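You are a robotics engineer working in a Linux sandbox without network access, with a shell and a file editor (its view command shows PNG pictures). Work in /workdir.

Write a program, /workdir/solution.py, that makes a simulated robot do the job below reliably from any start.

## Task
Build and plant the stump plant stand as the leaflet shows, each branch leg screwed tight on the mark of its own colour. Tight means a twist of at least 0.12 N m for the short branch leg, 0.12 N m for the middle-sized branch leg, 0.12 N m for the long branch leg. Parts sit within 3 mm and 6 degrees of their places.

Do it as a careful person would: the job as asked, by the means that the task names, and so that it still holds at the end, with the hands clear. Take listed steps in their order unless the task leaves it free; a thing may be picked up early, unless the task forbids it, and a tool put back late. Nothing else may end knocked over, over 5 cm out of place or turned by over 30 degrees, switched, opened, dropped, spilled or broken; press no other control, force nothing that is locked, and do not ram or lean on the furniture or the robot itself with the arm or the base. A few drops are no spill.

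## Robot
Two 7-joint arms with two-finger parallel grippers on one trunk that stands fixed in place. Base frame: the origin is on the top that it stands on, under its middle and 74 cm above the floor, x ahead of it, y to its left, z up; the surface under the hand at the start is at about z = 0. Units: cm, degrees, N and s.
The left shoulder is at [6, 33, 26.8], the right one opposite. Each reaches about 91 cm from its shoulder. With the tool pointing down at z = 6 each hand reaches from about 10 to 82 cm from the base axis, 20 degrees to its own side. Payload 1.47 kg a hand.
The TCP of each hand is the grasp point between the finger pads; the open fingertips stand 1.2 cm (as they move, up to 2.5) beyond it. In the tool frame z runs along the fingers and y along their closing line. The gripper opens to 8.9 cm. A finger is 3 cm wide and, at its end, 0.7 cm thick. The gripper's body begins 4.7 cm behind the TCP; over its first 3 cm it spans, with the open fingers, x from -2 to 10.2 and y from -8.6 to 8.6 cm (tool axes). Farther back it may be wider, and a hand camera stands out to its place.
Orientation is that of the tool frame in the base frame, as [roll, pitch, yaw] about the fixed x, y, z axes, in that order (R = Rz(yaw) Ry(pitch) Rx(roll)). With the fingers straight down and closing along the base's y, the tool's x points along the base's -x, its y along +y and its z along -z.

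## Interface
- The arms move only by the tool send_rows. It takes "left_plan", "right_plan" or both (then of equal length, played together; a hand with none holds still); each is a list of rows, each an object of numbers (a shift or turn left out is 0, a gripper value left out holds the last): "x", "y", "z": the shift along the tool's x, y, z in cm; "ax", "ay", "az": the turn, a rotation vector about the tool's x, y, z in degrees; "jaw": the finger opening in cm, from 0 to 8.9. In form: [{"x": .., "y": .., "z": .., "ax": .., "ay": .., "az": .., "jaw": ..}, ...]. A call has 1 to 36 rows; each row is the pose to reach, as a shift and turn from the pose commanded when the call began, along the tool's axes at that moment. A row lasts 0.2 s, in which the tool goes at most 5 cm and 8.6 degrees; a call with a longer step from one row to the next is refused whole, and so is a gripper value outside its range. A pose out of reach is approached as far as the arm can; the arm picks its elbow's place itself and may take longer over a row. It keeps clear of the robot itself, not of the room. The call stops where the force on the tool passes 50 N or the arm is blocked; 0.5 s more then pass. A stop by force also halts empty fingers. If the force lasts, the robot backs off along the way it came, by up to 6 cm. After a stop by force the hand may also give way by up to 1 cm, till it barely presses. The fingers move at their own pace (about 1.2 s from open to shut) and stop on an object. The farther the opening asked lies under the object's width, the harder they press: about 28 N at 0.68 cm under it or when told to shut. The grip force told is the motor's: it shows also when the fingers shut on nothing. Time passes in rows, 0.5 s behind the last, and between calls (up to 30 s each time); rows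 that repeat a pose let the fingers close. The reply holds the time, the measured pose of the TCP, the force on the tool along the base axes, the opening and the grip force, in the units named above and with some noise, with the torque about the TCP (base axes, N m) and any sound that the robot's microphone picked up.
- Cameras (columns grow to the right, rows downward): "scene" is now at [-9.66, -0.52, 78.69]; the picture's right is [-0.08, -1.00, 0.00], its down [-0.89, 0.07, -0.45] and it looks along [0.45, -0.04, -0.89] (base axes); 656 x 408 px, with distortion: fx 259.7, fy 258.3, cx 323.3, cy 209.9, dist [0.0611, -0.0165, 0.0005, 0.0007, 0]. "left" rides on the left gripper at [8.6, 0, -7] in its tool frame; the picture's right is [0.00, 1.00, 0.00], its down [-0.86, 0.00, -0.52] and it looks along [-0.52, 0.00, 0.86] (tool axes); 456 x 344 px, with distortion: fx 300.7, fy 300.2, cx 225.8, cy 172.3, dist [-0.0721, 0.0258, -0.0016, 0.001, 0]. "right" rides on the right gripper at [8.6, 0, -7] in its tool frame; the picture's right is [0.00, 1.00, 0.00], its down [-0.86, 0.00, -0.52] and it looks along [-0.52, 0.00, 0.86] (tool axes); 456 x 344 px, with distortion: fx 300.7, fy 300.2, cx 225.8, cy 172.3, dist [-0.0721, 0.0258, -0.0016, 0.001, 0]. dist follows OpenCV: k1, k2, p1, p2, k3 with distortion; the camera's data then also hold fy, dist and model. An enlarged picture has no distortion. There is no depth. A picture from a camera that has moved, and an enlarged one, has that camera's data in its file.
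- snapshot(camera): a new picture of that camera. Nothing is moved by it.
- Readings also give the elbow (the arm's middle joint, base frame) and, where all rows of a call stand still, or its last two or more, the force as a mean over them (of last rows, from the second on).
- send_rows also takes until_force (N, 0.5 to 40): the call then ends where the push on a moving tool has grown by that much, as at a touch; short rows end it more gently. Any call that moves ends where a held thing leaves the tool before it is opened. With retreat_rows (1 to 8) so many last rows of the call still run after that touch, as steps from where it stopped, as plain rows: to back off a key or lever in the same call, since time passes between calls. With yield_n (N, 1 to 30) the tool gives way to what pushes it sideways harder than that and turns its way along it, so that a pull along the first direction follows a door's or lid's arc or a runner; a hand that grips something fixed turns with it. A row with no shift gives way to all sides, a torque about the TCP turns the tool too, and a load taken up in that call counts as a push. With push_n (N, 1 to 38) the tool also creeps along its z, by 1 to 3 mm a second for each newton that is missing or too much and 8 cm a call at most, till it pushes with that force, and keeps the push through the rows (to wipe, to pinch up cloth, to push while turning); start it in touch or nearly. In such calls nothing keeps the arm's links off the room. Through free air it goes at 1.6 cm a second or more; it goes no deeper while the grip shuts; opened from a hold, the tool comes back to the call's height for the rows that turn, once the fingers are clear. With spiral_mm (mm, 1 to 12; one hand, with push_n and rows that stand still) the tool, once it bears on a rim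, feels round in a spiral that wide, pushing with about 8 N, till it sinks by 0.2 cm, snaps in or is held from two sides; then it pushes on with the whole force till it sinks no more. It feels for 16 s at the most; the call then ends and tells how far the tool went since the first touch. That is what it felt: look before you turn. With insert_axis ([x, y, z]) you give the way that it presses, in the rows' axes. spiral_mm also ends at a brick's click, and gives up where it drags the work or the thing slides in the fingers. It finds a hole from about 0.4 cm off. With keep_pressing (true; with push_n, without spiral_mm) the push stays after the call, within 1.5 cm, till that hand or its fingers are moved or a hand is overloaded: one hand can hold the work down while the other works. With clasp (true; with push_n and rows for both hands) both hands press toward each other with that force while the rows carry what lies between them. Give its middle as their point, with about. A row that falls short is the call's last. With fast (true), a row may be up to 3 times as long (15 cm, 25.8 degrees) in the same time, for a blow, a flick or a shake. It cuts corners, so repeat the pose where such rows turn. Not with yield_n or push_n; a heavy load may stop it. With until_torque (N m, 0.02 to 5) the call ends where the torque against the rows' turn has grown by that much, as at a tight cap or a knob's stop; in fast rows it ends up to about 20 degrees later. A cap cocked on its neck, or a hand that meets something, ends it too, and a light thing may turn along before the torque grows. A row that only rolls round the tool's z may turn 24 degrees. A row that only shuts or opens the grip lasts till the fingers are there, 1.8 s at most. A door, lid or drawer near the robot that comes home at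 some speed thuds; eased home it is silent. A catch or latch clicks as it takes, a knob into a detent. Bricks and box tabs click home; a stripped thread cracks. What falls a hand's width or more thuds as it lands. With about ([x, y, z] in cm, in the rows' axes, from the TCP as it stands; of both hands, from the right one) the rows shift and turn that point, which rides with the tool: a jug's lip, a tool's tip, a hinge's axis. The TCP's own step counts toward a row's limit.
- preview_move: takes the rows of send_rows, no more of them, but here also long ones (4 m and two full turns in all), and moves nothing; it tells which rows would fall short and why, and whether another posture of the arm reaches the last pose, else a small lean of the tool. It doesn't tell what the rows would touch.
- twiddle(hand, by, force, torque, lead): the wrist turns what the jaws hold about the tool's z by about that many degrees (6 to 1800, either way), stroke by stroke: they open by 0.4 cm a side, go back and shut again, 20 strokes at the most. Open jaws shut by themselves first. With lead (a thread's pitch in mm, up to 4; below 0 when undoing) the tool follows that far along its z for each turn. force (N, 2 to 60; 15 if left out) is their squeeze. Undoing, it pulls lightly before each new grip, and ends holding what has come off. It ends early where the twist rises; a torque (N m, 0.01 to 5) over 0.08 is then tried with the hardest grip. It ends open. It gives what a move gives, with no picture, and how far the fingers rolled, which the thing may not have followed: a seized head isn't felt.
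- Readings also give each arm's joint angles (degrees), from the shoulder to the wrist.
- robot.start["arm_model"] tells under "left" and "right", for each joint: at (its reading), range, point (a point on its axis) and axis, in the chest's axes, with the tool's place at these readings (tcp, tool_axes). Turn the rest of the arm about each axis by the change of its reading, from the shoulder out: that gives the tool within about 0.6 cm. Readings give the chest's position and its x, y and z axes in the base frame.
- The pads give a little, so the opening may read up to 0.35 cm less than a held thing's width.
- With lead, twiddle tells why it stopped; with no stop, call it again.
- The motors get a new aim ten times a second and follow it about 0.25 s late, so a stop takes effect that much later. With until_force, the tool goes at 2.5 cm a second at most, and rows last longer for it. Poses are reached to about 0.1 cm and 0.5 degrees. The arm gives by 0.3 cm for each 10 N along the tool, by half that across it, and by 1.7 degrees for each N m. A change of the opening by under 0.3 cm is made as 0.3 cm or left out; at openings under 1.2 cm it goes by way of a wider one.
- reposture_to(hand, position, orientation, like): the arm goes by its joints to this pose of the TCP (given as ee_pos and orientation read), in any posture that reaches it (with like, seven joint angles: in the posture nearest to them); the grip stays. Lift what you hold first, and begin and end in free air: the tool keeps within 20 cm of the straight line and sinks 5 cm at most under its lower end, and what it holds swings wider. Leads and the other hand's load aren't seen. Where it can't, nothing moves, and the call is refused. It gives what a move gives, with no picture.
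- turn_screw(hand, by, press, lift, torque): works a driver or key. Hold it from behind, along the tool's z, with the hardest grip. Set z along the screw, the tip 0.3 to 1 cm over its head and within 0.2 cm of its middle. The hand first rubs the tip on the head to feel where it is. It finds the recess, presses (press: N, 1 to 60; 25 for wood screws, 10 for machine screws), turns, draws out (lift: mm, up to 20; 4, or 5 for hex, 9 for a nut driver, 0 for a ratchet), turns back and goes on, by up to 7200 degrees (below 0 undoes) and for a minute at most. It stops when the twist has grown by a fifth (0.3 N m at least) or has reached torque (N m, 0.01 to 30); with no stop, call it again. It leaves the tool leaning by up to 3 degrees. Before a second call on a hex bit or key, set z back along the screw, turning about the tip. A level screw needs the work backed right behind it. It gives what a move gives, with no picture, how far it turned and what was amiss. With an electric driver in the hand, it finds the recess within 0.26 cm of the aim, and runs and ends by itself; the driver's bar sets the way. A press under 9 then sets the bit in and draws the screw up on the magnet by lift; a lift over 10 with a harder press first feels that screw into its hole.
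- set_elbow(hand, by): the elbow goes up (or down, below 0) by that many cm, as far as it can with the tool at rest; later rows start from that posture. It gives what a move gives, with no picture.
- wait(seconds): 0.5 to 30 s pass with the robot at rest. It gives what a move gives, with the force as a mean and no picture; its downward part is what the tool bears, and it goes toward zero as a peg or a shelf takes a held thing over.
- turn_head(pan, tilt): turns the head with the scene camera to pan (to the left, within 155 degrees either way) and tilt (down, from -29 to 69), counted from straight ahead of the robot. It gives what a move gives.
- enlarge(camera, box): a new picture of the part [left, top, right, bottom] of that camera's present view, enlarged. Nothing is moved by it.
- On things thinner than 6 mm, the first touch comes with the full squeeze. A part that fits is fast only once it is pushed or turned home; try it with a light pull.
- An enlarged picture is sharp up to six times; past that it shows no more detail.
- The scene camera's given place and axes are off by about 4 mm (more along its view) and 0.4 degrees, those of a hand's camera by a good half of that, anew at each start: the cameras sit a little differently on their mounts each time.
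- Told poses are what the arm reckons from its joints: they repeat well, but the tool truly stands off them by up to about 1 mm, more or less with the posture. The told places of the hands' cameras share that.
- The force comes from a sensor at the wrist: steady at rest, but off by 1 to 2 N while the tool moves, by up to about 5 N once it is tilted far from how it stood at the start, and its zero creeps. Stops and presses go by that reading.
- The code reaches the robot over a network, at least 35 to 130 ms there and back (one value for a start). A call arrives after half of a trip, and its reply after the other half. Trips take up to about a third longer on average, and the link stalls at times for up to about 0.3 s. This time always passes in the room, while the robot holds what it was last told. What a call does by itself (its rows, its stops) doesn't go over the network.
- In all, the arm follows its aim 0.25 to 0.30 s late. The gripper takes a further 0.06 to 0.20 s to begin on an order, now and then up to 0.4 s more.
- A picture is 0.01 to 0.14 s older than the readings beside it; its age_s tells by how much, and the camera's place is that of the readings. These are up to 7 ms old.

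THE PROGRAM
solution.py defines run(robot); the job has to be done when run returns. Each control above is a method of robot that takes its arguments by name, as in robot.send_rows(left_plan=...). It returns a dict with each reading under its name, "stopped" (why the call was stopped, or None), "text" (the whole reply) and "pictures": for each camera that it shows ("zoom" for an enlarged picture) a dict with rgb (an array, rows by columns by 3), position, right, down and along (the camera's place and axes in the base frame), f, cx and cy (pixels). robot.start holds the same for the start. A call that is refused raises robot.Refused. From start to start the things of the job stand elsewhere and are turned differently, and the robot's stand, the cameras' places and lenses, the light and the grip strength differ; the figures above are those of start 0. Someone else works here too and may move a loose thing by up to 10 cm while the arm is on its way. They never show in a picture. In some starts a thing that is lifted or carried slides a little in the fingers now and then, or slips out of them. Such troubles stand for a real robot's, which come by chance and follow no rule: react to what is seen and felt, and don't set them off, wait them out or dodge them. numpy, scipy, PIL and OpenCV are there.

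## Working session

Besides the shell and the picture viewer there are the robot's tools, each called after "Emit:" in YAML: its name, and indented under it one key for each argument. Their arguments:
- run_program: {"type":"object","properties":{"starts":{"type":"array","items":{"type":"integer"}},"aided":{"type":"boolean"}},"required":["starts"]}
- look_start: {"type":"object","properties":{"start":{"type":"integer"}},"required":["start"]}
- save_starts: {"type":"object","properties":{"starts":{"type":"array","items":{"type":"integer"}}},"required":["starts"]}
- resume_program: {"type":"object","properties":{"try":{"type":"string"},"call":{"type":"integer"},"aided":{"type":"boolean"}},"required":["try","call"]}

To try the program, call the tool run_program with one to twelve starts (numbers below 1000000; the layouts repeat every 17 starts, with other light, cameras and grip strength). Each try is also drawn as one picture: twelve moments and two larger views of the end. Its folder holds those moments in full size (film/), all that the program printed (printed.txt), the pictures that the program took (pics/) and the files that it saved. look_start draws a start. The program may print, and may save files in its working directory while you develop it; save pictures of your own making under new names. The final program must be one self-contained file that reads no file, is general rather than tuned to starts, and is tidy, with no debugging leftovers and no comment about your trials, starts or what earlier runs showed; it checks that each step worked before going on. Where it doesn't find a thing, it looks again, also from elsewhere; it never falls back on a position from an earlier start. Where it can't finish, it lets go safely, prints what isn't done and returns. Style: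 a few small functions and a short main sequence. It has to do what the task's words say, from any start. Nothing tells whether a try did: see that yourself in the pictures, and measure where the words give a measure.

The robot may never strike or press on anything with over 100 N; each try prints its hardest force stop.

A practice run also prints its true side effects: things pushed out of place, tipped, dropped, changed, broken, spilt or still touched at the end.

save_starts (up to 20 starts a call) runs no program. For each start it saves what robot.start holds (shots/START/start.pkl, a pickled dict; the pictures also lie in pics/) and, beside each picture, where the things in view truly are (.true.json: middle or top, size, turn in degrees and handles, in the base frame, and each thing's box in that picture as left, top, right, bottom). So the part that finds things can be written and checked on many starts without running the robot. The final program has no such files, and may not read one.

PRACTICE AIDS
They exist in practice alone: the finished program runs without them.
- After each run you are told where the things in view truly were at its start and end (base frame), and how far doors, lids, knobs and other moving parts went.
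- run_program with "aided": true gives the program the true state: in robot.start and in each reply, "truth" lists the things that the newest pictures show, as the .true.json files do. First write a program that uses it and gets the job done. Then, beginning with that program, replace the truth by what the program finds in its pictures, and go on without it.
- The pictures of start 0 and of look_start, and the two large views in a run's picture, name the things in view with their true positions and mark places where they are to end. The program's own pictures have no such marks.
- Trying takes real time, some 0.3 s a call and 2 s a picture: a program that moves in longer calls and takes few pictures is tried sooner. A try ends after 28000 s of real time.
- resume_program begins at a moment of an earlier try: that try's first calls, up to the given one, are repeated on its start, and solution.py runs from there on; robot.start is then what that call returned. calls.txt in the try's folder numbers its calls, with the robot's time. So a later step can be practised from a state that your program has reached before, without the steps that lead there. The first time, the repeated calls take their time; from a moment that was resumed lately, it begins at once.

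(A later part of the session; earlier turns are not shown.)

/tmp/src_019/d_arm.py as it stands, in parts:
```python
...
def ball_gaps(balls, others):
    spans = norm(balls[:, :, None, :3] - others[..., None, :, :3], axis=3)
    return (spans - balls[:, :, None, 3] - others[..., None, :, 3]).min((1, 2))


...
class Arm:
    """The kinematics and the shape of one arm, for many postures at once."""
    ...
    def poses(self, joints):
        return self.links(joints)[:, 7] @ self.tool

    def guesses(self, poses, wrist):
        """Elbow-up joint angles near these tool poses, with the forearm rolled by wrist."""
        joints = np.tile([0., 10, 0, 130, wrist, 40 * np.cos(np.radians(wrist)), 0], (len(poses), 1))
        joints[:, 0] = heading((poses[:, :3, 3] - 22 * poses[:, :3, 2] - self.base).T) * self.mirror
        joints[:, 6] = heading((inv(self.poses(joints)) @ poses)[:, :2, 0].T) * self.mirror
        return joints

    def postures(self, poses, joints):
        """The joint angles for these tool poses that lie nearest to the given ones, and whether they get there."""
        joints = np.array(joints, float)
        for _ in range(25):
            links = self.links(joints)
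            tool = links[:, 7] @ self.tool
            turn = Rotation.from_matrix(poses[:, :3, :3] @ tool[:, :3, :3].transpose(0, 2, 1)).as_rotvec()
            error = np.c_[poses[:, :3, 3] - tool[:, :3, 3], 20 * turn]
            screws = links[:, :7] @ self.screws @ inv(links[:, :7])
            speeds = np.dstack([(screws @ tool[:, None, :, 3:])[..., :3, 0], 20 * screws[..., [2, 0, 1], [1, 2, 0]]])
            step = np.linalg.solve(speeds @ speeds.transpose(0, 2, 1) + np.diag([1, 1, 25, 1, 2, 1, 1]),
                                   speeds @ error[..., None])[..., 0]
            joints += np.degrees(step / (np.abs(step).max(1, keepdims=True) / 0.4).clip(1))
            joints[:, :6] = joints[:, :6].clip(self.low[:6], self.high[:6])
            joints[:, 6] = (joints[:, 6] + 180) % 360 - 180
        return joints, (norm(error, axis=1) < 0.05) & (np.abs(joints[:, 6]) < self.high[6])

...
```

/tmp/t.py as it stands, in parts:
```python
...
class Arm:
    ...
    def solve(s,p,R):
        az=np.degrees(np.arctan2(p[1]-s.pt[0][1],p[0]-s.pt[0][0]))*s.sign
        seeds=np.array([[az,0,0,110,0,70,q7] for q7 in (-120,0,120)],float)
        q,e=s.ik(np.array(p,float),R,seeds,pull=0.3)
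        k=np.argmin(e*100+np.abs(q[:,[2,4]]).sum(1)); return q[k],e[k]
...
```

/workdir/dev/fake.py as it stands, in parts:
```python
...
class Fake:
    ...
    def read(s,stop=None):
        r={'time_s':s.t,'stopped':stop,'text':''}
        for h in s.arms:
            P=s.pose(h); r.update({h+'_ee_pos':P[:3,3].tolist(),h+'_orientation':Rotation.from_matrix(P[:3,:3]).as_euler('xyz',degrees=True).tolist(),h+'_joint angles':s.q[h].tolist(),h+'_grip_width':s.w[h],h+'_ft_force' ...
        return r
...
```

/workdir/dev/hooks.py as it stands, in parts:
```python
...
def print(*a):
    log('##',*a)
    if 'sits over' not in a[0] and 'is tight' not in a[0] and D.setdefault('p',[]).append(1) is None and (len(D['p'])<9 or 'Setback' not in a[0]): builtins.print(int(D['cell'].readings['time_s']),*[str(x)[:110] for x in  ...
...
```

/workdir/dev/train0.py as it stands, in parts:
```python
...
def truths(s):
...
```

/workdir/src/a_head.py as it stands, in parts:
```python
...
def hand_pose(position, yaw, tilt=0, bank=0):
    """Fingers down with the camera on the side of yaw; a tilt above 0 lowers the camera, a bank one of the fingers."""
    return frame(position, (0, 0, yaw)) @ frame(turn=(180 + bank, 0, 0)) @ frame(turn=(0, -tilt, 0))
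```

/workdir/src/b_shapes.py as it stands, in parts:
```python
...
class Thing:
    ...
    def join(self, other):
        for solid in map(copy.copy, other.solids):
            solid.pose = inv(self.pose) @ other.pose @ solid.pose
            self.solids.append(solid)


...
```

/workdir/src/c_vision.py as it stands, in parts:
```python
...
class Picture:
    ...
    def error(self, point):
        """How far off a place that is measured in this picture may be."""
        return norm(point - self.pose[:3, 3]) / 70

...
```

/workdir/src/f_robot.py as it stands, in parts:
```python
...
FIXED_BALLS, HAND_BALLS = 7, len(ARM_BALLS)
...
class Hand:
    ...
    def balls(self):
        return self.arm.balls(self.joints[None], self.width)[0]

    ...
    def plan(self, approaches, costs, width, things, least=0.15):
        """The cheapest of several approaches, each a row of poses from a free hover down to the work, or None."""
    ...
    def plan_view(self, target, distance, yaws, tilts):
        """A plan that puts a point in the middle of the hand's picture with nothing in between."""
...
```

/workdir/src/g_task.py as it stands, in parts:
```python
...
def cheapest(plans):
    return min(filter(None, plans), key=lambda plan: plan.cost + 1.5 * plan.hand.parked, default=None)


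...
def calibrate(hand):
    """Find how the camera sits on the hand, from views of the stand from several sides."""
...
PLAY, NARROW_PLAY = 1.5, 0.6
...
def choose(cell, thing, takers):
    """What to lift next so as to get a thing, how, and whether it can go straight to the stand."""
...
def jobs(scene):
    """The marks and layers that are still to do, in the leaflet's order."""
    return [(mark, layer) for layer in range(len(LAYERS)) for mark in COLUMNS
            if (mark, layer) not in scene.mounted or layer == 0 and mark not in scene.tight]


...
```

```bash
cd /workdir; cat src/g_task.py | tail -n +331; cat dev/hooks.py dev/build.sh
```

```text
    raise Setback(f'no hand can get at the {thing.kind}')


def spins(kind, goal):
    return [goal @ spin(angle) for angle in ((0, 180) if kind == 'slice' else AROUND)]


def fetch(cell, kind, seat):
    """Get a thing of this kind upright into a hand that can put it on its seat, and give that hand."""
    scene, model = cell.scene, Thing(kind, np.eye(4))
    held = model.at(inv(grasp_pose(model, 0, 0)))
    for _ in range(12):
        search(cell, kind)
        takers = [hand for hand in cell.hands if plan_placing(hand, held, spins(kind, scene.stump.pose @ seat))]
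        if not takers:
            raise Setback(f'neither hand can bring the {kind} to its place')
        wanted = max((thing for thing in scene.loose if thing.kind == kind),
                     key=lambda thing: min(thing.trust, 0.6) - thing.setbacks / 5 + thing.pose[2, 3] / 20)
        try:
            if wanted.setbacks % 3 == 2:
                shove(cell, wanted, takers)
                continue
            thing, plan, direct = choose(cell, wanted, takers)
            if not plan.hand.calibrated:
                calibrate(plan.hand)
                continue
            pick_up(thing, plan)
        except Changed:
            continue
        except Setback:
            wanted.setbacks += 1
            raise
        if direct and abs(plan.hand.width - GRIPS[kind].width) < 0.5:
            return plan.hand
        set_down(plan.hand, takers)
    wanted.setbacks += 1
    raise Setback(f'the {kind} keeps getting away')


# ---------------------------------------------------------------- building

COLUMNS = {'red': ('short leg', 'slice', 'saucer', 'orange pot', 'rosette'),
           'yellow': ('middle leg', 'slice', 'saucer', 'blue pot', 'barrel cactus'),
           'blue': ('long leg', 'slice', 'saucer', 'yellow pot', 'column cactus')}
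# For each layer: how high its part hangs when it misses its seat, how high it may stay once it has found it,
# and how far off the middle it may seem to be.
Layer = namedtuple('Layer', 'missed seated off')
LAYERS = [Layer(0.8, 0.6, 0.5), Layer(1.05, 0.45, 0.25), Layer(0.4, 0.2, 0.22), Layer(1.05, 0.5, 0.2), Layer(1.05, 0.6, 0.6)]
TIGHT = 0.2


def seat_of(mark, layer):
    """Where a layer's part belongs over a mark, in the stump's frame; slices lie along the stump's rim."""
    leg = Thing(COLUMNS[mark][0], np.eye(4)).height - 1.05
    return STUDS[mark] @ frame((0, 0, sum((leg, 1.6, 0.55, 0.55)[:layer])), (0, 0, 90))


def level(hand, goal):
    """The tool's pose, turned no further than needed, that has the held thing upright on a goal."""
    angle = heading((inv(goal) @ hand.load().pose)[:, 0])
    return goal @ spin(180 * round(angle / 180) if hand.held.kind == 'slice' else angle) @ inv(hand.held.pose)


def feel_for_seat(hand, work, seated):
    """Rub the held part round in a widening spiral under a light push until it sinks; tells whether it did."""
    for first in range(1, 40, 3):
        if hand.pose[2, 3] - work[2, 3] < seated:
            return True
        turn = np.arange(first, first + 3) ** 0.5 * 3.4
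        shifts = placed(inv(hand.pose), placed(work, np.c_[np.cos(turn), np.sin(turn), 0 * turn] * turn[:, None] / 55))
        hand.send([{'x': x, 'y': y} for x, y, _ in shifts.tolist()], push_n=3)
    return False


def mount(hand, mark, layer):
    """Put the held part on its seat, let go, and check by eye that it sits there."""
    scene, kind, seat, limits = hand.scene, hand.held.kind, seat_of(mark, layer), LAYERS[layer]
    plan = plan_placing(hand, hand.held, spins(kind, scene.stump.pose @ seat))
    if not plan:
        raise Setback(f'there is no way down to the place of the {kind}')
    hand.travel(plan)
    picture = hand.look()
    check_load(hand, picture)
    locate_stand(scene, picture, [hand.load()])
    work = level(hand, scene.stump.pose @ seat)
    if apart(work, plan.poses[-1]) > 1.5:
        raise Changed('the stand has moved')
    height = touch_down(hand, work, limits.missed + 0.3)
    if height > limits.seated and (layer > 2 or height > limits.missed + 0.4 or not feel_for_seat(hand, work, limits.seated)):
        raise Setback(f'the {kind} did not find its seat')
    hand.send([{}] * 3, push_n=3)
    part = release(hand)
    scene.loose.remove(part)
    scene.mounted[mark, layer] = part.at(seat)
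    if not check_seat(scene, hand.look(), mark, layer):
        raise Changed(f'the {kind} does not sit in its place')


def check_seat(scene, picture, mark, layer, leeway=0):
    """Tell whether a picture shows a part on its seat; if not, it counts as loose again with all that is on it."""
    seat = scene.mounted[mark, layer]
    locate_stand(scene, picture, [seat.at(scene.stump.pose @ seat.pose)], but=(mark, layer))
    goal = lifted(scene.stump.pose @ seat.pose, 0.4 * (mark not in scene.tight))
    seen = track(seat.at(goal), picture, 0.8, [scene.stand(but=(mark, layer)), *scene.loose])
    off = twist(inv(goal) @ seen.pose)
    if seen.trust > 0.15 and norm(off[:2]) < LAYERS[layer].off + leeway and abs(off[5]) < 4:
        return True
    for higher in range(layer, len(LAYERS)):
        if part := scene.mounted.pop((mark, higher), None):
            scene.lose(part.at(scene.stump.pose @ part.pose))
    if seen.trust > LIKELY:
        scene.loose.append(seen)
    return False


def inspect(cell):
    """Check by eye that the upper parts over each mark still sit on their seats."""
    scene = cell.scene
    for mark in COLUMNS:
        layers = [layer for layer in range(mark in scene.tight, len(LAYERS)) if (mark, layer) in scene.mounted]
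        target = placed(scene.stump.pose @ seat_of(mark, max(layers, default=0)), (0, 0, 2))
        plan = layers and cheapest(hand.plan_view(target, 23, range(0, 360, 20), (0, -15))
                                   for hand in cell.hands if hand.calibrated)
        if plan:
            plan.hand.travel(plan)
            picture = plan.hand.look()
            for layer in reversed(layers):
                if check_seat(scene, picture, mark, layer, leeway=0.07) and layer < 4:
                    break
            take_in(scene, picture)


def roll(hand, angle, **options):
    count = int(abs(angle) / 23) + 1
    return hand.send([{'az': angle * k / count} for k in range(1, count + 1)], **options)


def wrist_room(hand, width, things):
    """How far the wrist can roll back and on from where it is."""
    angles = np.arange(-340, 341, 5)
    joints = hand.joints + np.outer(angles * hand.arm.mirror, np.eye(7)[6])
    gap = hand.clearance(joints, width, things, working=True)
    blocked = angles[(gap < min(0.5, gap[angles == 0][0] - 0.05)) | (np.abs(joints[:, 6]) > hand.arm.high[6] - 2)]
    return float(blocked[blocked < 0].max(initial=-345) + 5), float(blocked[blocked > 0].min(initial=345) - 5)


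def twist_felt(hand):
    hand.send([{}] * 3)
    return hand.reading('ft_torque')[2]


def stroke(hand, centre, width, things):
    """Roll the open hand back, grip the leg and turn it on; tells whether the wrist felt that it is tight."""
    back, on = wrist_room(hand, width + PLAY, things)
    roll(hand, back)
    hand.centre(hand_pose(centre, heading(hand.pose[:, 0])))
    zero, start = twist_felt(hand), hand.joints[6]
    hand.grip(0)
    if abs(hand.width - width) > 0.5:
        raise Setback('the fingers missed the leg')
    tight = False
    if roll(hand, on - back - 10, until_torque=0.1):
        for _ in range(12):
            tight = twist_felt(hand) - zero > TIGHT
            if tight or abs(hand.joints[6] - start) > on - back:
                break
            roll(hand, 3)
    hand.let_go()
    return tight


def tighten(cell, mark):
    """Screw a seated leg down, stroke by stroke."""
    scene, leg = cell.scene, cell.scene.mounted[mark, 0]
    things, width = scene.loose + [scene.stand(but=(mark, 0))], GRIPS[leg.kind].width
    approaches = [from_above(grasp_pose(leg.at(lifted(things[-1].pose @ leg.pose, 0.3)), yaw, 0)) for yaw in AROUND]
    plan = cheapest(hand.plan(np.array(approaches), 0, width + PLAY, things) for hand in cell.hands if hand.calibrated)
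    if not plan:
        raise Setback(f'no hand can get at the {leg.kind} to turn it')
    hand = plan.hand
    hand.travel(plan)
    if not check_seat(scene, hand.look(), mark, 0):
        raise Changed(f'the {leg.kind} has left its stud')
    work = scene.stump.pose @ inv(things[-1].pose) @ plan.poses[-1]
    if apart(work, plan.poses[-1]) > 1.5:
        raise Changed('the stand has moved')
    hand.move(lifted(work, 7), jaw=plan.width)
    if hand.move(work, 0.5, until_force=5):
        raise Setback(f'the fingers met something on the way to the {leg.kind}')
    if not any(stroke(hand, work[:3, 3], width, things) for _ in range(20)):
        raise Setback(f'the {leg.kind} does not get tight')
    scene.tight.add(mark)
    hand.move(lifted(hand.pose, 7), 2.5)


def jobs(scene):
    """The marks and layers that are still to do, in the leaflet's order."""
    return [(mark, layer) for layer in range(len(LAYERS)) for mark in COLUMNS
            if (mark, layer) not in scene.mounted or layer == 0 and mark not in scene.tight]


def advance(cell):
    """Take the next step of the leaflet."""
    mark, layer = jobs(cell.scene)[0]
    if (mark, layer) in cell.scene.mounted:
        tighten(cell, mark)
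        print(f'The {COLUMNS[mark][layer]} is tight.')
    else:
        holding = [hand for hand in cell.hands if hand.held]
        mount(holding[0] if holding else fetch(cell, COLUMNS[mark][layer], seat_of(mark, layer)), mark, layer)
        print(f'The {COLUMNS[mark][layer]} sits over the {mark} mark.')
    if not jobs(cell.scene):
        inspect(cell)


def withdraw(cell):
    """Free the hands gently, put down what they hold and draw them back."""
    for hand in cell.hands:
        if not hand.parked:
            if not hand.held:
                hand.let_go()
            hand.move(lifted(hand.pose, np.clip(32 - hand.pose[2, 3], 0, 7)), 1.5)
            if hand.held:
                set_down(hand, cell.hands)
            hand.park()


def build(cell):
    """Work through the leaflet; after a setback, draw back and look at everything again first."""
    setbacks, shaken = 0, False
    while (shaken or jobs(cell.scene)) and setbacks < 30:
        try:
            if shaken:
                withdraw(cell)
                survey(cell)
                inspect(cell)
                shaken = False
            else:
                advance(cell)
        except (Setback, cell.robot.Refused) as setback:
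            print(f'Setback: {setback}.')
            setbacks, shaken = setbacks + 1, shaken or not isinstance(setback, Changed)


def run(robot):
    cell = Cell(robot)
    try:
        get_bearings(cell)
        build(cell)
        withdraw(cell)
    except (Setback, robot.Refused) as setback:
        print(f'Stopped: {setback}.')
    undone = [f'the {COLUMNS[mark][layer]} over the {mark} mark' for mark, layer in jobs(cell.scene)]
    print(f'Not done: {", ".join(undone)}.' if undone else 'The stand is built and planted.')


# ==== dev hooks
import sys, time, pickle, traceback, builtins, os
np.set_printoptions(suppress=True, linewidth=200)
NAMES={'stump foot':'stump','log slice':'slice','pot saucer':'saucer','orange thumb pot':'orange pot','blue thumb pot':'blue pot','yellow thumb pot':'yellow pot','rosette succulent':'rosette','barrel cactus':'barrel cactus','column cactus':'column cactus','short branch leg':'short leg','middle-sized branch leg':'middle leg','long branch leg':'long leg','plant stand leaflet':'leaflet','peg strip':'strip'}
D={'cell':None,'n':0,'t0':time.time(),'depth':0,'looks':[]}
def log(*a):
    c=D['cell']; D['f'].write('%6.1f %s%s\n'%(c.readings['time_s'] if c else 0,' '*D['depth'],' '.join(str(np.round(x,2).tolist()) if isinstance(x,(np.ndarray,float)) else str(x) for x in a)))
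def print(*a):
    log('##',*a)
    if 'sits over' not in a[0] and 'is tight' not in a[0] and D.setdefault('p',[]).append(1) is None and (len(D['p'])<9 or 'Setback' not in a[0]): builtins.print(int(D['cell'].readings['time_s']),*[str(x)[:110] for x in a])
def versus(thing):
    c=[t for t in D['cell'].readings.get('truth') or [] if NAMES.get(t['name'])==thing.kind]
    if not c: return ''
    t=min(c,key=lambda t:norm(np.array(t['centre'])-thing.middle())); d=thing.middle()-t['centre']
    if thing.kind=='stump': d[2]=0
    yaw=heading(thing.pose[:,2 if 45<lean(thing.pose)<135 else 0])
    return 'err %s lean %.0f/%s'%(d.round(2).tolist(),lean(thing.pose),t['tilt'])+(' dyaw %.1f'%((yaw-t['yaw']+90)%180-90) if aslant(thing) or thing.kind in YAWS else '')
def wrap(owner,name,before=None,after=None):
    f=getattr(owner,name) if owner else globals()[name]
    def g(*a,**k):
        if before: log(name,*before(*a,**k))
        D['depth']+=1
        try: r=f(*a,**k)
        finally: D['depth']-=1
        if after: log(name,'->',*after(r,*a,**k))
        return r
    if owner: setattr(owner,name,g)
    else: globals()[name]=g
_init=Cell.__init__
def _i(self,robot): _init(self,robot); D['cell']=self
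Cell.__init__=_i
_call=Cell.call
def _c(self,control,**k):
    D['n']+=1
    try: r=_call(self,control,**k)
    except self.robot.Refused as e: log('REFUSED',control,str(e)[:150]); raise
    s=r.get('stopped')
    if s and 'asked' not in s: log('STOP call',D['n'],control,s[:160])
    for l in r['text'].split('\n'):
        if 'sound' in l.lower() or 'heard' in l.lower(): log('SOUND',l[:100])
    for h in ('left','right'):
        F=np.array(r.get(h+'_ft_force',[0,0,0]))
        if norm(F)>9 and r[h+'_ee_pos'][2]<70: log('FORCE call',D['n'],control,h,F,np.array(r[h+'_ft_torque']))
    return r
Cell.call=_c
_dev=Cell.develop
def _d(self,camera,data,mount=np.eye(4)):
    p=_dev(self,camera,data,mount); k=len(D['looks'])
    rec={'k':k,'call':D['n'],'camera':camera,'data':dict(data,rgb=cv2.imencode('.jpg',data['rgb'],[1,95,cv2.IMWRITE_JPEG_SAMPLING_FACTOR,cv2.IMWRITE_JPEG_SAMPLING_FACTOR_444])[1]),'mount':mount,'readings':{a:b for a,b in self.readings.items() if a not in('pictures','text')},
         'loose':[(t.kind,t.pose.copy(),t.trust) for t in self.scene.loose],'stump':self.scene.stump and self.scene.stump.pose.copy(),'mounted':{a:(b.kind,b.pose) for a,b in self.scene.mounted.items()},
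         'furniture':[(t.kind,t.pose) for t in self.scene.furniture],'table':(self.scene.table,self.scene.half),'held':[h.held and (h.held.kind,h.held.pose.copy()) for h in self.hands],'by':sys._getframe(2).f_code.co_name,'ref':self.table_colours.get(camera)}
    D['looks'].append(k); pickle.dump(rec,D['lf']); D['lf'].flush(); log('look',k,camera,'call',D['n']); return p
Cell.develop=_d
def brief(t): return '%s %.2f %s%s%s'%(t.kind.replace(' cactus',''),t.trust,str(t.middle()[:2].round().astype(int).tolist()).replace(' ',''),' L%.0f'%lean(t.pose) if lean(t.pose)>5 else '',' z%.1f'%t.points()[:,2].min() if abs(t.points()[:,2].min())>.3 else '')
def inv_(cell): return [' | '.join(map(brief,cell.scene.loose)),'missing',[k for k in STOCK if cell.scene.missing(k)]]
wrap(None,'survey',None,lambda r,c:inv_(c))
wrap(None,'peer',None,lambda r,c:inv_(c)[1:])
wrap(None,'calibrate',lambda h:[h.side],lambda r,h:[twist(h.mount),versus(h.scene.stump)])
wrap(None,'locate_stand',None,lambda r,s,*a,**k:[twist(s.stump.pose)[[0,1,5]],versus(s.stump)])
wrap(Scene,'scrutinise',None,lambda r,s,t,p:[brief(r),versus(r)]+(['hole',float(hole_shade(r,p))] if t.kind=='slice' else []))
wrap(None,'propped',None,lambda r,t,p,o:[brief(t),'=>',brief(r)])
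_ad=Scene.admit
def _a(s,t):
    r=_ad(s,t)
    if r and len(D['looks'])>4: log('admit',brief(t),versus(t))
    return r
Scene.admit=_a
wrap(Scene,'lose',lambda s,t:[brief(t),sys._getframe(2).f_code.co_name])
wrap(None,'pick_up',lambda t,p:[brief(t),p.hand.side,'cost %.1f tilt %.0f w %.1f'%(p.cost,heading(-p.poses[-1][2,2::-2]),p.width)],lambda r,t,p:['w',p.hand.width])
_cl=check_load
def check_load(h,p):
    a=h.held.pose.copy(); _cl(h,p); d=h.held.pose@inv(a); log('load moved',h.held.middle()-h.held.at(a).middle(),float(twist(d)[4]),'w',h.width,versus(h.load()))
wrap(None,'touch_down',None,lambda r,h,w,a:[r,'off',h.pose[:2,3]-w[:2,3],h.reading('ft_force')])
wrap(None,'feel_for_seat',None,lambda r,h,w,l:[r,h.pose[:3,3]-w[:3,3],h.reading('ft_force')])
wrap(None,'release',None,lambda r,h:[brief(r),'tilt %.0f'%heading(-h.pose[2,2::-2])])
wrap(None,'mount',lambda h,m,l:[h.side,m,l])
wrap(None,'shove',lambda c,t,k:[brief(t)])
wrap(None,'inspect',lambda c:[])
_cs=check_seat
def check_seat(s,p,m,l,leeway=0):
    seat=s.mounted[m,l]; r=_cs(s,p,m,l,leeway); goal=lifted(s.stump.pose@seat.pose,.4*(m not in s.tight)); seen=track(seat.at(goal),p,.8,[s.stand(but=(m,l)),*s.loose]) if r else s.loose[-1] if s.loose else seat
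    log('seat',m,l,r,'trust',float(seen.trust),twist(inv(goal)@seen.pose)[[0,1,5]],versus(seen)); return r
wrap(None,'tighten',lambda c,m:[m])
wrap(None,'wrist_room',None,lambda r,*a:[r])
wrap(None,'twist_felt',None,lambda r,h:[float(r),'q7',float(h.joints[6]),h.reading('ft_force')])
_rt=Hand.route
def _r(h,g):
    try: r=_rt(h,g)
    except Setback:
        log('NOROUTE',h.side,h.joints.round(),g.round(),h.arm.poses(g[None])[0][:3,3],h.clearance(np.array([h.joints,g]),h.width,h.scene.things()),h.clearance(np.linspace(h.joints,g,12),h.width,h.scene.things())); raise
    log('route',h.side,len(r)-2,'vias',g.round()); return r
Hand.route=_r
_run=run
def run(robot):
    D['f']=open('log.txt','w',buffering=1); D['lf']=open('looks.pkl','wb'); pickle.dump({k:v for k,v in robot.start.items()},D['lf'])
    try: _run(robot)
    except Exception:
        log(traceback.format_exc()); builtins.print(traceback.format_exc()[-600:])
    builtins.print('real %.0f cpu %.0f'%(time.time()-D['t0'],time.process_time()))
#!/bin/bash
# usage: build.sh [dev]
cd /workdir; cat src/*.py > solution.py
[ "$1" = dev ] && cat dev/hooks.py >> solution.py
python3 -m py_compile solution.py && wc -l solution.py
```

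```bash
cd /workdir; python3 - <<'E'
import re
p='src/g_task.py'; s=open(p).read()
s=s.replace("""            thing, plan, direct = choose(cell, wanted, takers)
            if not plan.hand.calibrated:
                calibrate(plan.hand)
                continue
""","""            thing, plan, direct = choose(cell, wanted, takers)
""")
s=s.replace("""        plan = layers and cheapest(hand.plan_view(target, 23, range(0, 360, 20), (0, -15))
                                   for hand in cell.hands if hand.calibrated)
""","""        plan = layers and cheapest(hand.plan_view(target, 23, range(0, 360, 20), (0, -15)) for hand in cell.hands)
""")
s=s.replace("width + PLAY, things) for hand in cell.hands if hand.calibrated)","width + PLAY, things) for hand in cell.hands)")
s=s.replace("""    mark, layer = jobs(cell.scene)[0]
    if (mark""","""    mark, layer = jobs(cell.scene)[0]
    for hand in cell.hands:
        if not hand.calibrated:
            calibrate(hand)
    if (mark""")
open(p,'w').write(s)
E
grep -n "out of reach" -B12 -A6 dev/fake.py | head -70; wc -l dev/fake.py
```

```text
40-        B=s.arms[h].balls(q[None],s.w[h]); P=s.pose(h)
41-        g=gaps(B[:,7:],[t for t in s.things+[s.leaf] if not(s.held[h] and t is s.held[h][0]) and apart(t.pose@frame((0,0,GRIPS[t.kind].height if t.kind in GRIPS else 0)),P)>2.6])[0]
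42-        if g<-.05: s.hits.append((round(s.t),round(g,2)))
43-    def reposture_to(s,hand,position,orientation,like):
44-        for q in np.linspace(s.q[hand],like,8)[1:]: s.put(hand,q)
45-        s.t+=2.2; return s.read()
46-    def send_rows(s,left_plan=None,right_plan=None,until_force=None,until_torque=None,push_n=None):
47-        h='left' if left_plan else 'right'; rows=left_plan or right_plan; P0=s.pose(h); s.t+=.6; assert len(rows)<=36; last=np.zeros(6)
48-        for r in rows:
49-            v=np.array([r.get(k,0) for k in ROW]); assert norm(v[:3]-last[:3])<=5 and norm(v[3:]-last[3:])<=(24 if set(r)=={'az'} else 8.6); s.t+=.2; d=v-last; last=v
50-            P=P0@frame(v[:3],v[3:]); q,ok=s.arms[h].postures(P[None],s.q[h][None])
51-            if set(r)=={'az'}: q=s.q[h][None]+np.eye(7)[6]*d[5]*s.arms[h].mirror; ok=[abs(q[0,6])<179]
52:            if not ok[0]: return s.read('out of reach')
53-            s.put(h,q[0])
54-            if s.held[h]:
55-                t=s.held[h][0]
56-                if 'leg' in t.kind and 4.5<t.pose[2,3]<5.7 and set(r)=={'az'}:
57-                    s.turn[t.kind]=s.turn.get(t.kind,0)+d[5]
58-                    if s.turn[t.kind]>1430:
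77 dev/fake.py
```

```bash
cd /workdir; grep -rhi "short\|reach" runs/0*/calls.txt 2>/dev/null | grep -vi "short branch\|short leg" | cut -c1-260 | head -8; ls runs | tail -8; ls runs/019_start9; head -5 runs/019_start9/calls.txt | cut -c1-250
```

```text
016_start15
016_start16
016_start9
017_start15
018_start5
019_start0
019_start5
019_start9
calls.txt
film
film.png
log.txt
looks.pkl
pics
printed.txt
solution.py
1 1.2 s send_rows
2 2.4 s send_rows
3 4.0 s reposture_to
4 5.7 s reposture_to
5 7.4 s reposture_to
```

```bash
cd /workdir; sed -i "s/if not ok\[0\]: return s.read('out of reach')/if not ok[0]: s.hits.append((round(s.t),'reach')); return s.read()/" dev/fake.py; dev/build.sh dev; (OMP_NUM_THREADS=1 timeout 500 python3 dev/fake.py 6 2>&1 | tail -5) & (OMP_NUM_THREADS=1 timeout 500 python3 dev/fake.py 15 2>&1 | tail -5); wait
```

```text
1801 solution.py
151 Setback: no hand can get at the short leg to turn it.
163 Setback: no hand can get at the short leg to turn it.
425 Not done: the short leg over the red mark, the middle leg over the yellow mark, the long leg over the blue mar
real 164 cpu 162
hits [(85, 'reach'), (96, 'reach'), (108, 'reach'), (120, 'reach'), (131, 'reach'), (143, 'reach'), (154, 'reach'), (166, 'reach')]
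740 Setback: neither hand can bring the slice to its place.
749 Setback: neither hand can bring the slice to its place.
968 Not done: the slice over the yellow mark, the slice over the blue mark, the saucer over the red mark, the sauc
real 235 cpu 231
hits []
```

```bash
cd /workdir; grep -v "route\|look " /tmp/fake/6/log.txt | head -40 | cut -c1-220; echo; grep -v "route\|look \|twist_felt\|wrist_room" /tmp/fake/15/log.txt | grep -n -m1 -B25 -A3 "neither" | cut -c1-220; sed -n 1,39p dev/fake.py
```

```text
  13.8 survey -> slice 0.84 [21,1] | slice 0.82 [17,-18] | strip 0.52 [47,-13] | slice 0.82 [36,-13] | orange pot 0.93 [37,-60] | rosette 0.84 [45,-49] | barrel 0.87 [41,-40] | column 0.73 [46,-31] | middle leg 0.77 [39,
  16.0  admit blue pot 0.43 [16,-55] L180 err [-0.77, -1.06, -0.05] lean 180/0
  16.0  admit yellow pot 0.91 [6,-51] err [0.03, 0.01, -0.05] lean 0/0
  16.0 peer -> missing ['saucer']
  18.2  admit saucer 0.93 [23,-63] err [0.01, 0.03, -0.0] lean 0/0
  18.2 peer -> missing []
  18.2 calibrate left
  20.4  locate_stand -> [26.0, -36.2, -88.98] err [0.0, 0.0, 0.0] lean 0/0 dyaw 0.0
  22.6  locate_stand -> [26.0, -36.21, -89.08] err [-0.0, -0.01, 0.0] lean 0/0 dyaw -0.1
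  22.6 calibrate -> [0.0, 0.01, 0.06, 0.01, -0.01, 0.0] err [-0.0, -0.0, 0.0] lean 0/0 dyaw -0.0
  22.6 calibrate right
  22.6 calibrate -> [0.0, 0.0, 0.0, 0.0, 0.0, 0.0] err [-0.0, -0.0, 0.0] lean 0/0 dyaw -0.0
  22.6 pick_up short leg 0.81 [27,-16] L90 left cost 7.1 tilt 33 w 3.7
  27.0  scrutinise -> short leg 0.87 [27,-16] L90 err [0.0, 0.06, 0.05] lean 90/90 dyaw -0.1
  36.6 pick_up -> w 2.2
  43.2 load moved [0.02, -0.0, 0.03] 0.26 w 2.2 err [8.13, 22.48, 7.95] lean 0/90
  49.4 touch_down -> 0.07 off [0.0, -0.0] [0.0, 0.0, 0.0]
  52.0 release -> short leg 0.60 [36,9] tilt -57
  52.0 pick_up short leg 0.60 [36,9] left cost 1.2 tilt -0 w 3.7
  58.6  scrutinise -> short leg 0.82 [36,9] err [8.65, 25.41, 0.95] lean 0/90
  68.2 pick_up -> w 2.2
  68.2 mount left red 0
  72.6  load moved [0.02, 0.0, -0.03] -0.98 w 2.2 err [-8.54, -17.72, 12.98] lean 1/90
  72.6  locate_stand -> [25.98, -36.2, -88.99] err [-0.02, -0.0, 0.0] lean 0/0 dyaw 0.0
  78.6  touch_down -> 0.44 off [-0.0, 0.0] [0.0, 0.0, 0.0]
  82.4  release -> short leg 0.60 [21,-36] z5.4 tilt -1
  82.4  locate_stand -> [25.96, -36.19, -89.16] err [-0.04, 0.01, 0.0] lean 0/0 dyaw -0.2
  82.4  seat red 0 True trust 0.81 [-0.01, -0.02, -0.0] err [-6.46, -19.76, 6.35] lean 0/90
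  82.4 ## The short leg sits over the red mark.
  82.4 tighten red
  82.4 ## Setback: no hand can get at the short leg to turn it.
  89.2  locate_stand -> [25.96, -36.19, -89.16] err [-0.04, 0.01, 0.0] lean 0/0 dyaw -0.2
  89.2 survey -> slice 0.87 [21,1] | slice 0.89 [17,-18] | strip 0.52 [47,-13] | slice 0.85 [36,-13] | orange pot 0.71 [37,-60] | rosette 0.75 [45,-49] | barrel 0.89 [41,-40] | column 0.85 [46,-31] | middle leg 0.89 [39,
  89.2 inspect
  93.6  locate_stand -> [25.98, -36.2, -89.04] err [-0.02, -0.0, 0.0] lean 0/0 dyaw -0.0
  93.6  seat red 0 True trust 0.68 [-0.04, -0.03, 0.0] err [-6.45, -19.75, 6.35] lean 0/90
  93.6 tighten red
  93.6 ## Setback: no hand can get at the short leg to turn it.
 100.8  locate_stand -> [25.98, -36.2, -89.04] err [-0.02, -0.0, 0.0] lean 0/0 dyaw -0.0
 100.8 survey -> slice 0.86 [21,1] | slice 0.89 [17,-18] | strip 0.53 [47,-13] | slice 0.85 [36,-13] | orange pot 0.71 [37,-60] | rosette 0.75 [45,-49] | barrel 0.89 [41,-40] | column 0.85 [46,-31] | middle leg 0.89 [39,

1-  14.4 survey -> slice 0.82 [6,-20] | slice 0.82 [36,-9] | strip 0.52 [47,-13] | slice 0.83 [47,-29] | orange pot 0.97 [27,-58] | blue pot 0.95 [51,-63] | yellow pot 0.83 [53,-73] | rosette 0.77 [41,-53] | column 0.72 
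2-  16.6  admit saucer 0.94 [11,-53] err [0.01, 0.03, -0.0] lean 0/0
3-  16.6 peer -> missing ['barrel cactus']
4-  18.8 peer -> missing ['barrel cactus']
5-  29.8  admit yellow pot 0.92 [53,-73] err [-0.01, 0.1, -0.05] lean 0/0
6-  29.8 peer -> missing ['barrel cactus']
7-  32.0 peer -> missing ['barrel cactus']
8-  32.0 calibrate left
9-  32.0 calibrate -> [0.0, 0.0, 0.0, 0.0, 0.0, 0.0] err [-0.01, 0.01, 0.0] lean 0/0 dyaw -0.0
10-  32.0 calibrate right
11-  34.2  locate_stand -> [26.91, -33.51, -128.98] err [0.01, -0.01, 0.0] lean 0/0 dyaw 0.0
12-  36.4  locate_stand -> [26.9, -33.5, -129.03] err [-0.0, 0.0, 0.0] lean 0/0 dyaw -0.0
13-  38.6  locate_stand -> [26.9, -33.49, -128.96] err [-0.0, 0.01, 0.0] lean 0/0 dyaw 0.0
14-  40.8  locate_stand -> [26.9, -33.5, -128.97] err [0.0, -0.0, 0.0] lean 0/0 dyaw 0.0
15-  40.8 calibrate -> [0.0, -0.0, 0.06, -0.01, -0.01, -0.01] err [0.0, -0.0, 0.0] lean 0/0 dyaw 0.0
16:  40.8 ## Setback: neither hand can bring the short leg to its place.
17-  50.4  locate_stand -> [26.9, -33.5, -128.99] err [0.0, -0.0, 0.0] lean 0/0 dyaw 0.0
18-  50.4 survey -> slice 0.87 [6,-20] | slice 0.90 [36,-9] | strip 0.68 [47,-13] | slice 0.85 [47,-29] | orange pot 0.98 [27,-58] | blue pot 0.95 [51,-63] | yellow pot 0.86 [53,-73] | rosette 0.80 [41,-53] | column 0.70
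19-  50.4 inspect
exec(open('/workdir/dev/lib.py').read())
import io
def rgb_of(c):
    b,rg,bg=[m for n,m,_ in COLOURS if n==c][{'grey':-1,'wood':-1,'table':0,'blue':2}.get(c,0)]; g=b-(rg+bg)/3
    return ((np.exp([g+rg,g,g+bg])-.1)*(105,115,92)).clip(0,255)
class Fake:
    class Refused(Exception): pass
    def __init__(s,n,seed=0):
        st,o,things=truths(n); L=pickle.load(open('/workdir/data/leaf.pkl','rb'))[n]; s.T,s.half=L[1:]; s.leaf=Thing('leaflet',L[0]); s.rng=np.random.default_rng(seed)
        s.things=[t for t in things if t.kind!='leaflet']; s.arms={h:Arm(st,h) for h in('left','right')}; s.q={h:np.array(st[h+'_joint angles'],float) for h in s.arms}
        if seed:
            s.things=[t for t in s.things if t.kind in('stump','strip','long leg')]
            s.things=[t.at(frame(t.pose[:3,3])@spin(s.rng.uniform(0,360))) if t.kind=='stump' else t for t in s.things]
        for k in STOCK:
            while sum(t.kind==k for t in s.things)<STOCK[k]:
                p=np.r_[s.rng.uniform((3,-70),(85,30)),0]; t=resting(Thing(k,np.eye(4)),p,90 if 'leg' in k else 0,s.rng.uniform(0,360)); pts=np.pad(t.points()[::5],((0,0),(0,1)))[None]
                if (s.half-np.abs(placed(inv(s.T),p)[:2])).min()>4 and gaps(pts,s.things+[s.leaf,Thing('post',np.eye(4))])[0]>2.5 and placed(inv(s.leaf.pose),p)[1]<-10 and min(norm(p-a.base) for a in s.arms.values())>11.5 and 12<norm(p-[x for x in s.things if x.kind=='stump'][0].middle())<45: s.things.append(t)
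        s.w={h:8.9 for h in s.arms}; s.held={h:None for h in s.arms}; s.t=0; s.turn={}; s.tz={h:0 for h in s.arms}; s.head=o['wide'][0]; s.pan=-10; s.hits=[]
        s.cam={h:inv(s.pose(h))@Picture(st['pictures'][h]).pose for h in s.arms}; s.start=dict(st); s.start.update(s.read()); s.st=st
    def pose(s,h): return s.arms[h].poses(s.q[h][None])[0]
    def read(s,stop=None):
        r={'time_s':s.t,'stopped':stop,'text':''}
        for h in s.arms:
            P=s.pose(h); r.update({h+'_ee_pos':P[:3,3].tolist(),h+'_orientation':Rotation.from_matrix(P[:3,:3]).as_euler('xyz',degrees=True).tolist(),h+'_joint angles':s.q[h].tolist(),h+'_grip_width':s.w[h],h+'_ft_force':[0,0,0],h+'_ft_torque':[0,0,s.tz[h]]})
        return r
    def turn_head(s,pan,tilt): s.pan=pan; s.t+=1; return s.read()
    def wait(s,seconds): s.t+=seconds; return s.read()
    def enlarge(s,camera,box):
        if camera=='scene': base=s.head; C=Picture(base).pose; C=frame(C[:3,3])@spin(s.pan+10)@frame(-C[:3,3])@C
        else: base=s.st['pictures'][camera]; C=s.pose(camera)@s.cam[camera]
        H,W=base['rgb'].shape[:2]; z=W/(box[2]-box[0])
        d=dict(rgb=np.zeros((H,W,3),np.uint8),position=C[:3,3],right=C[:3,0],down=C[:3,1],along=C[:3,2],f=base['f']*z,cx=(base['cx']-box[0])*z,cy=(base['cy']-box[1])*z); P=Picture(d)
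        ths=[t for t in s.things+[s.leaf] if placed(inv(C),t.middle())[2]>3]; b,c=draw(ths,P) if ths else (np.zeros((H,W),int),['table'])
        im=np.array([rgb_of(x if x not in('rough','room') else 'bark')*(.8+.2*((i*7)%3)) for i,x in enumerate(c)])[b]
        g=P.at_height(np.mgrid[:W,:H].T.astype(float),0); out=(np.abs(placed(inv(s.T),g)[...,:2])>s.half).any(2); im[out&(b==0)]=rgb_of('bark')
        d['rgb']=(im+s.rng.normal(0,1.5,im.shape)).clip(1,255).astype(np.uint8); return dict(s.read(),pictures={'zoom':d})
    def put(s,h,q):
        s.q[h]=q
        if s.held[h]: t,rel=s.held[h]; t.pose=s.pose(h)@rel
```

```bash
cd /workdir; cat dev/lib.py | head -60; cat > /tmp/t1.py <<'E'
exec(open('/workdir/dev/lib.py').read())
st,o,things=truths(15)
a=Arm(st,'right'); print(a.low,a.high, st['arm_model']['right']['range'])
for z in (7,12,17,22,27,32,38):
    row=[]
    for r in range(10,27,1):
        P=np.array([hand_pose(a.base+(r,0,z),y) for y in range(0,360,15)])
        s=''
        for w in (0,150,-150):
            q,ok=a.postures(P,a.guesses(P,w))
            B=a.balls(q,4); B[:,:HAND_BALLS,3]+=.8
            own=ball_gaps(B[:, HAND_BALLS - 6:], B[:, :FIXED_BALLS + 5])
            s+='%x'%min(15,(ok&(own>.75)).sum()) if ok.any() else '.'
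        row.append(s)
    print('%2d'%z,' '.join(row))
print('  ',' '.join('%3d'%r for r in range(10,27)))
for z in (7,12,17,22,27,32,38):
    row=[]
    for r in range(64,76,1):
        P=np.array([hand_pose(a.base+(r,0,z),y) for y in range(0,360,15)])
        q,ok=a.postures(P,a.guesses(P,0)); row.append('%3d'%ok.sum())
    print('%2d'%z,' '.join(row))
print('  ',' '.join('%3d'%r for r in range(64,76)))
E
python3 /tmp/t1.py
```

```text
import pickle,sys,time,glob,os
for _n in sorted(glob.glob('/workdir/src/*.py')): exec(compile(open(_n).read(),_n,'exec'))
np.set_printoptions(suppress=True,linewidth=160)
_s=open('/workdir/dev/train0.py').read(); exec(_s[_s.index('NAMES='):_s.index('if __name__')])
def mosaic(ims,n,path='/tmp/m.png',w=None):
    h0,w0=ims[0].shape[:2]; w=w or w0; ims=[cv2.resize(i,(w,int(h0*w/w0)),interpolation=cv2.INTER_AREA if w<w0 else cv2.INTER_CUBIC) for i in ims]
    while len(ims)%n: ims.append(ims[0]*0)
    cv2.imwrite(path,np.vstack([np.hstack(ims[i:i+n]) for i in range(0,len(ims),n)])[...,::-1])
def overlay(P,things,rgb=None):
    im=(P.rgb if rgb is None else rgb).astype(np.uint8).copy(); im[P.open==0]//=2
    if things:
        b,c=draw(things,P); e=cv2.morphologyEx(b,cv2.MORPH_GRADIENT,np.ones((2,2)))>0; im[e]=(im[e]+np.array([255,0,255]))//2
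    return im
def prep(st,p,r,ref=None,mount=np.eye(4)):
    P=Picture(p,mount)
    for side in('left','right'): P.hide(Arm(st,side).balls(np.array([r[side+'_joint angles']]),8.9)[0]+(0,0,0,1))
    P.hide(POLE_BALLS)
    for so in SHAPES['post']: P.open[P.area(Thing('post',np.eye(4),[so]).points())]=0
    if ref is None:
        g=np.mgrid[10:46:1,-25:26:1].reshape(2,-1).T; px=P.project(np.c_[g,0*g[:,0]]); ok=P.read(P.open,px)>0; px=px[ok].astype(int); ref=np.median(P.rgb[px[:,1],px[:,0]],0)
    P.sort_colours(ref); return P,ref
PAL={'table':(90,130,100),'grey':(255,255,255),'wood':(230,180,110),'bark':(100,60,30),'black':(0,0,0),'yellow':(255,255,0),'red':(255,0,0),'blue':(0,80,255),'purple':(170,60,220),'teal':(0,200,200),'green':(0,230,0)}
def paint(P):
    im=sum(P.odds[k][...,None]*np.array(v) for k,v in PAL.items()); return (im+(1-sum(P.odds.values()))[...,None]*np.array([255,0,255])).astype(np.uint8)
def load_run(run):
    f=open(f'/workdir/runs/{run}/looks.pkl' if not run.startswith('/') else run+'/looks.pkl','rb'); st=pickle.load(f); L=[]
    try:
        while 1: L.append(pickle.load(f))
    except Exception: pass
    return st,L
class Stub:
    class Refused(Exception): pass
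def restore(st,r):
    R=Stub(); R.start=st; c=Cell(R); c.readings.update(r['readings']); s=c.scene
    s.furniture=[Thing(k,p) for k,p in r['furniture']]; s.table,s.half=r['table']
    for k,p,t in r['loose']: s.loose.append(Thing(k,p)); s.loose[-1].trust=t
    if r['stump'] is not None: s.stump=Thing('stump',r['stump'])
    s.mounted={a:Thing(*b) for a,b in r['mounted'].items()}
    for h,x in zip(c.hands,r['held']):
        h.held=x and Thing(*x); h.parked=h.pose[2,3]>90
        if h.side==r['camera']: h.mount=r['mount']
    if r['ref'] is not None: c.table_colours[r['camera']]=r['ref']
    d=dict(r['data'],rgb=cv2.imdecode(r['data']['rgb'],1))
    return c,c.develop(r['camera'],d,r['mount']),d
[-171. -112. -171.   31. -171.  -91. -171.] [171. 114. 171. 177. 171. 174. 171.] [[-175.0, 175.0], [-116.0, 118.0], [-175.0, 175.0], [-3.0, 181.0], [-175.0, 175.0], [-95.0, 178.0], [-175.0, 175.0]]
 7 ... ... ... ... ... ... ... ... ... ... ... ... ... f.. f.. f.. f..
12 ... ... ... ... ... ... ... ... ... ... f.. f.. f.. f.. f.. f.. f..
17 ... ... 0.. b.. f.. f.. f.. f.. f.. f.. f.. f.. f.. f.. f.. f.. f..
22 0.. 2.. 7.. 8.. f.. f.. f.. f.. f.. f.. f.. f.. f.. f.. f.. f.. f..
27 4.. e.. f.. f.. f.. f.. f.. f.. f.. f.. f.. f.. f.. f.. f.. f.. f..
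32 f.. f.. f.. f.. f.. f.. f.. f.. f.. f.. f.. f.. f.. f.. f.. f.. f..
38 f.. f.. f.. f.. f.. f.. f.. f.. f.. f.. f.. f.. f.. f.. f.. f.. f..
    10  11  12  13  14  15  16  17  18  19  20  21  22  23  24  25  26
 7  23  23  23  23  23  23  23  23  23   0   0   0
12  23  23  23  23  23  23  23  23   0   0   0   0
17  23  23  23  23  23  23  23   0   0   0   0   0
22  23  23  23  23  23  23   0   0   0   0   0   0
27  23  23  23  23   0   0   0   0   0   0   0   0
32  23  23   0   0   0   0   0   0   0   0   0   0
38   0   0   0   0   0   0   0   0   0   0   0   0
    64  65  66  67  68  69  70  71  72  73  74  75
```

```bash
cd /workdir; cat > /tmp/t1.py <<'E'
exec(open('/workdir/dev/lib.py').read())
st,o,things=truths(15)
a=Arm(st,'right')
P=np.array([hand_pose(a.base+(16,0,8),y) for y in range(0,360,90)])
for w in (150,-150):
    q=a.guesses(P,w); print(q.round())
    for k in range(3):
        q,ok=a.postures(P,q); print(q.round(),ok, (a.poses(q)[:,:3,3]-P[:,:3,3]).round(2))
E
python3 /tmp/t1.py | head -40; diff /tmp/src_019/d_arm.py src/d_arm.py
```

```text
[[   0.   10.    0.  130.  150.  -35. -157.]
 [   0.   10.    0.  130.  150.  -35.  115.]
 [   0.   10.    0.  130.  150.  -35.   23.]
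 [   0.   10.    0.  130.  150.  -35.  -65.]]
[[   7.  -14.   -5.  160.  171.  -35. -176.]
 [   7.  -14.   -5.  160.  171.  -35.   94.]
 [   7.  -14.   -5.  160.  171.  -35.    4.]
 [   7.  -14.   -5.  160.  171.  -35.  -86.]] [False False False False] [[ 0.36 -2.29  0.15]
 [ 0.36 -2.28  0.15]
 [ 0.35 -2.28  0.15]
 [ 0.36 -2.29  0.15]]
[[  12.  -15.  -10.  160.  171.  -35. -174.]
 [  12.  -15.  -10.  160.  171.  -35.   96.]
 [  12.  -15.  -10.  160.  171.  -35.    6.]
 [  12.  -15.  -10.  160.  171.  -35.  -84.]] [False False False False] [[ 0.28 -1.58  0.07]
 [ 0.28 -1.58  0.07]
 [ 0.28 -1.58  0.07]
 [ 0.28 -1.58  0.07]]
[[  16.  -15.  -13.  160.  171.  -35. -172.]
 [  16.  -15.  -13.  160.  171.  -35.   98.]
 [  16.  -15.  -13.  160.  171.  -35.    8.]
 [  16.  -15.  -13.  160.  171.  -35.  -82.]] [False False False False] [[ 0.21 -1.07  0.03]
 [ 0.21 -1.07  0.03]
 [ 0.2  -1.07  0.03]
 [ 0.21 -1.07  0.03]]
[[   0.   10.    0.  130. -150.  -35.  157.]
 [   0.   10.    0.  130. -150.  -35.   65.]
 [   0.   10.    0.  130. -150.  -35.  -23.]
 [   0.   10.    0.  130. -150.  -35. -115.]]
[[  -7.  -14.    5.  160. -171.  -35.  176.]
 [  -7.  -14.    5.  160. -171.  -35.   86.]
 [  -7.  -14.    5.  160. -171.  -35.   -4.]
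 [  -7.  -14.    5.  160. -171.  -35.  -94.]] [False False False False] [[0.36 2.28 0.15]
 [0.36 2.28 0.15]
 [0.36 2.28 0.15]
 [0.36 2.29 0.15]]
[[ -12.  -15.   10.  160. -171.  -35.  174.]
 [ -12.  -15.   10.  160. -171.  -35.   84.]
 [ -12.  -15.   10.  160. -171.  -35.   -6.]
 [ -12.  -15.   10.  160. -171.  -35.  -96.]] [False False False False] [[0.28 1.58 0.07]
```

```bash
cd /workdir; python3 - <<'E'
p='src/d_arm.py'; s=open(p).read()
s=s.replace("""            step = np.linalg.solve(speeds @ speeds.transpose(0, 2, 1) + np.diag([1, 1, 25, 1, 2, 1, 1]),
                                   speeds @ error[..., None])[..., 0]
""","""            stiffness = (1, 1, 25, 1, 2, 1, 1) + 1e4 * ((joints == self.low) | (joints == self.high))
            step = np.linalg.solve(speeds @ speeds.transpose(0, 2, 1) + stiffness[:, None] * np.eye(7),
                                   speeds @ error[..., None])[..., 0]
""")
open(p,'w').write(s)
E
cat > /tmp/t1.py <<'E'
exec(open('/workdir/dev/lib.py').read())
st,o,things=truths(15)
a=Arm(st,'right')
for z in (3,7,12,17,22,27,32,38):
    row=[]
    for r in range(10,27,1):
        P=np.array([hand_pose(a.base+(r,0,z),y) for y in range(0,360,24)])
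        s=''
        for w in (0,150,-150):
            q,ok=a.postures(P,a.guesses(P,w))
            B=a.balls(q,4); B[:,:HAND_BALLS,3]+=.8
            own=ball_gaps(B[:, HAND_BALLS - 6:], B[:, :FIXED_BALLS + 5])
            s+='%x'%min(15,(ok&(own>.75)).sum()) if ok.any() else '.'
        row.append(s)
    print('%2d'%z,' '.join(row))
print('  ',' '.join('%3d'%r for r in range(10,27)))
E
python3 /tmp/t1.py
```

```text
 3 .00 .00 .00 .90 .bb .bb ... ... ... ... ... ... .ff fff fff fff fff
 7 .00 .00 .00 .99 .bb .bb .bb .dd .dd .ff .ff ... ... f.. f.. f.. fff
12 .00 .00 .20 .98 .ba .ba .bb .dc .dd .ff fff fff fff fff fff f.. f..
17 .00 .00 020 671 aa8 ba9 cca ddb ddb ffc ffd ffe fff fff fff fff fff
22 000 010 450 572 aa4 bb9 cca dca dfc ffd ffd fff fff fff fff fff fff
27 340 9b1 dc5 dca fea fec fed fee fee fee fff fff fff fff fff fff fff
32 fe0 fe6 fee fee fee fee fee fee fee fee fee fee fff fff fff fff fff
38 f.. f.. f.. f.. f.. f.. f.. f.. fee fee fee fee fee fff fff fff fff
    10  11  12  13  14  15  16  17  18  19  20  21  22  23  24  25  26
```

```bash
cd /workdir; cat > /tmp/t2.py <<'E'
exec(open('/workdir/dev/lib.py').read().replace("exec(compile(open(_n).read(),","exec(compile(open(_n).read().replace('for _ in range(25):\\n            links','for _ in range(1):\\n            links'),"))
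st,o,things=truths(15)
a=Arm(st,'right')
P=np.array([hand_pose(a.base+(18,0,3),90)])
q=a.guesses(P,150); print(q.round(),a.poses(q)[0,:3,3]-a.base)
for k in range(14):
    q,ok=a.postures(P,q); print(q.round(),ok, (a.poses(q)[:,:3,3]-P[:,:3,3]).round(2))
E
python3 /tmp/t2.py
```

```text
[[  0.  10.   0. 130. 150. -35. 115.]] [ 35.03326762 -10.15020405   9.94765578]
[[  2.  -2.   1. 153. 167. -27. 106.]] [False] [[ 3.53 -3.15  2.41]]
[[  1.  -1.   0. 157. 171. -23.  94.]] [False] [[ 0.51 -2.16  0.4 ]]
[[  9.  -0.  -1. 158. 171. -23. 106.]] [False] [[-0.14 -0.11 -0.12]]
[[  9.  -1.  -1. 158. 171. -22. 106.]] [False] [[-0.02 -0.03 -0.13]]
[[ 10.  -1.  -2. 158. 171. -22. 106.]] [False] [[-0.03 -0.01 -0.12]]
[[ 10.  -1.  -2. 158. 171. -22. 106.]] [False] [[-0.04 -0.01 -0.11]]
[[ 11.  -1.  -3. 158. 171. -22. 106.]] [False] [[-0.04 -0.01 -0.1 ]]
[[ 12.  -1.  -4. 158. 171. -22. 106.]] [False] [[-0.05 -0.01 -0.08]]
[[ 13.  -1.  -5. 159. 171. -22. 106.]] [False] [[-0.06 -0.01 -0.07]]
[[ 14.  -1.  -6. 159. 171. -22. 106.]] [False] [[-0.07 -0.01 -0.05]]
[[ 15.  -1.  -7. 159. 171. -22. 106.]] [False] [[-0.08 -0.01 -0.04]]
[[ 16.  -2.  -8. 159. 171. -22. 106.]] [False] [[-0.09 -0.01 -0.02]]
[[ 17.  -2. -10. 159. 171. -22. 106.]] [False] [[-0.1  -0.01 -0.  ]]
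[[ 19.  -2. -11. 159. 171. -22. 106.]] [False] [[-0.12 -0.01  0.01]]
```

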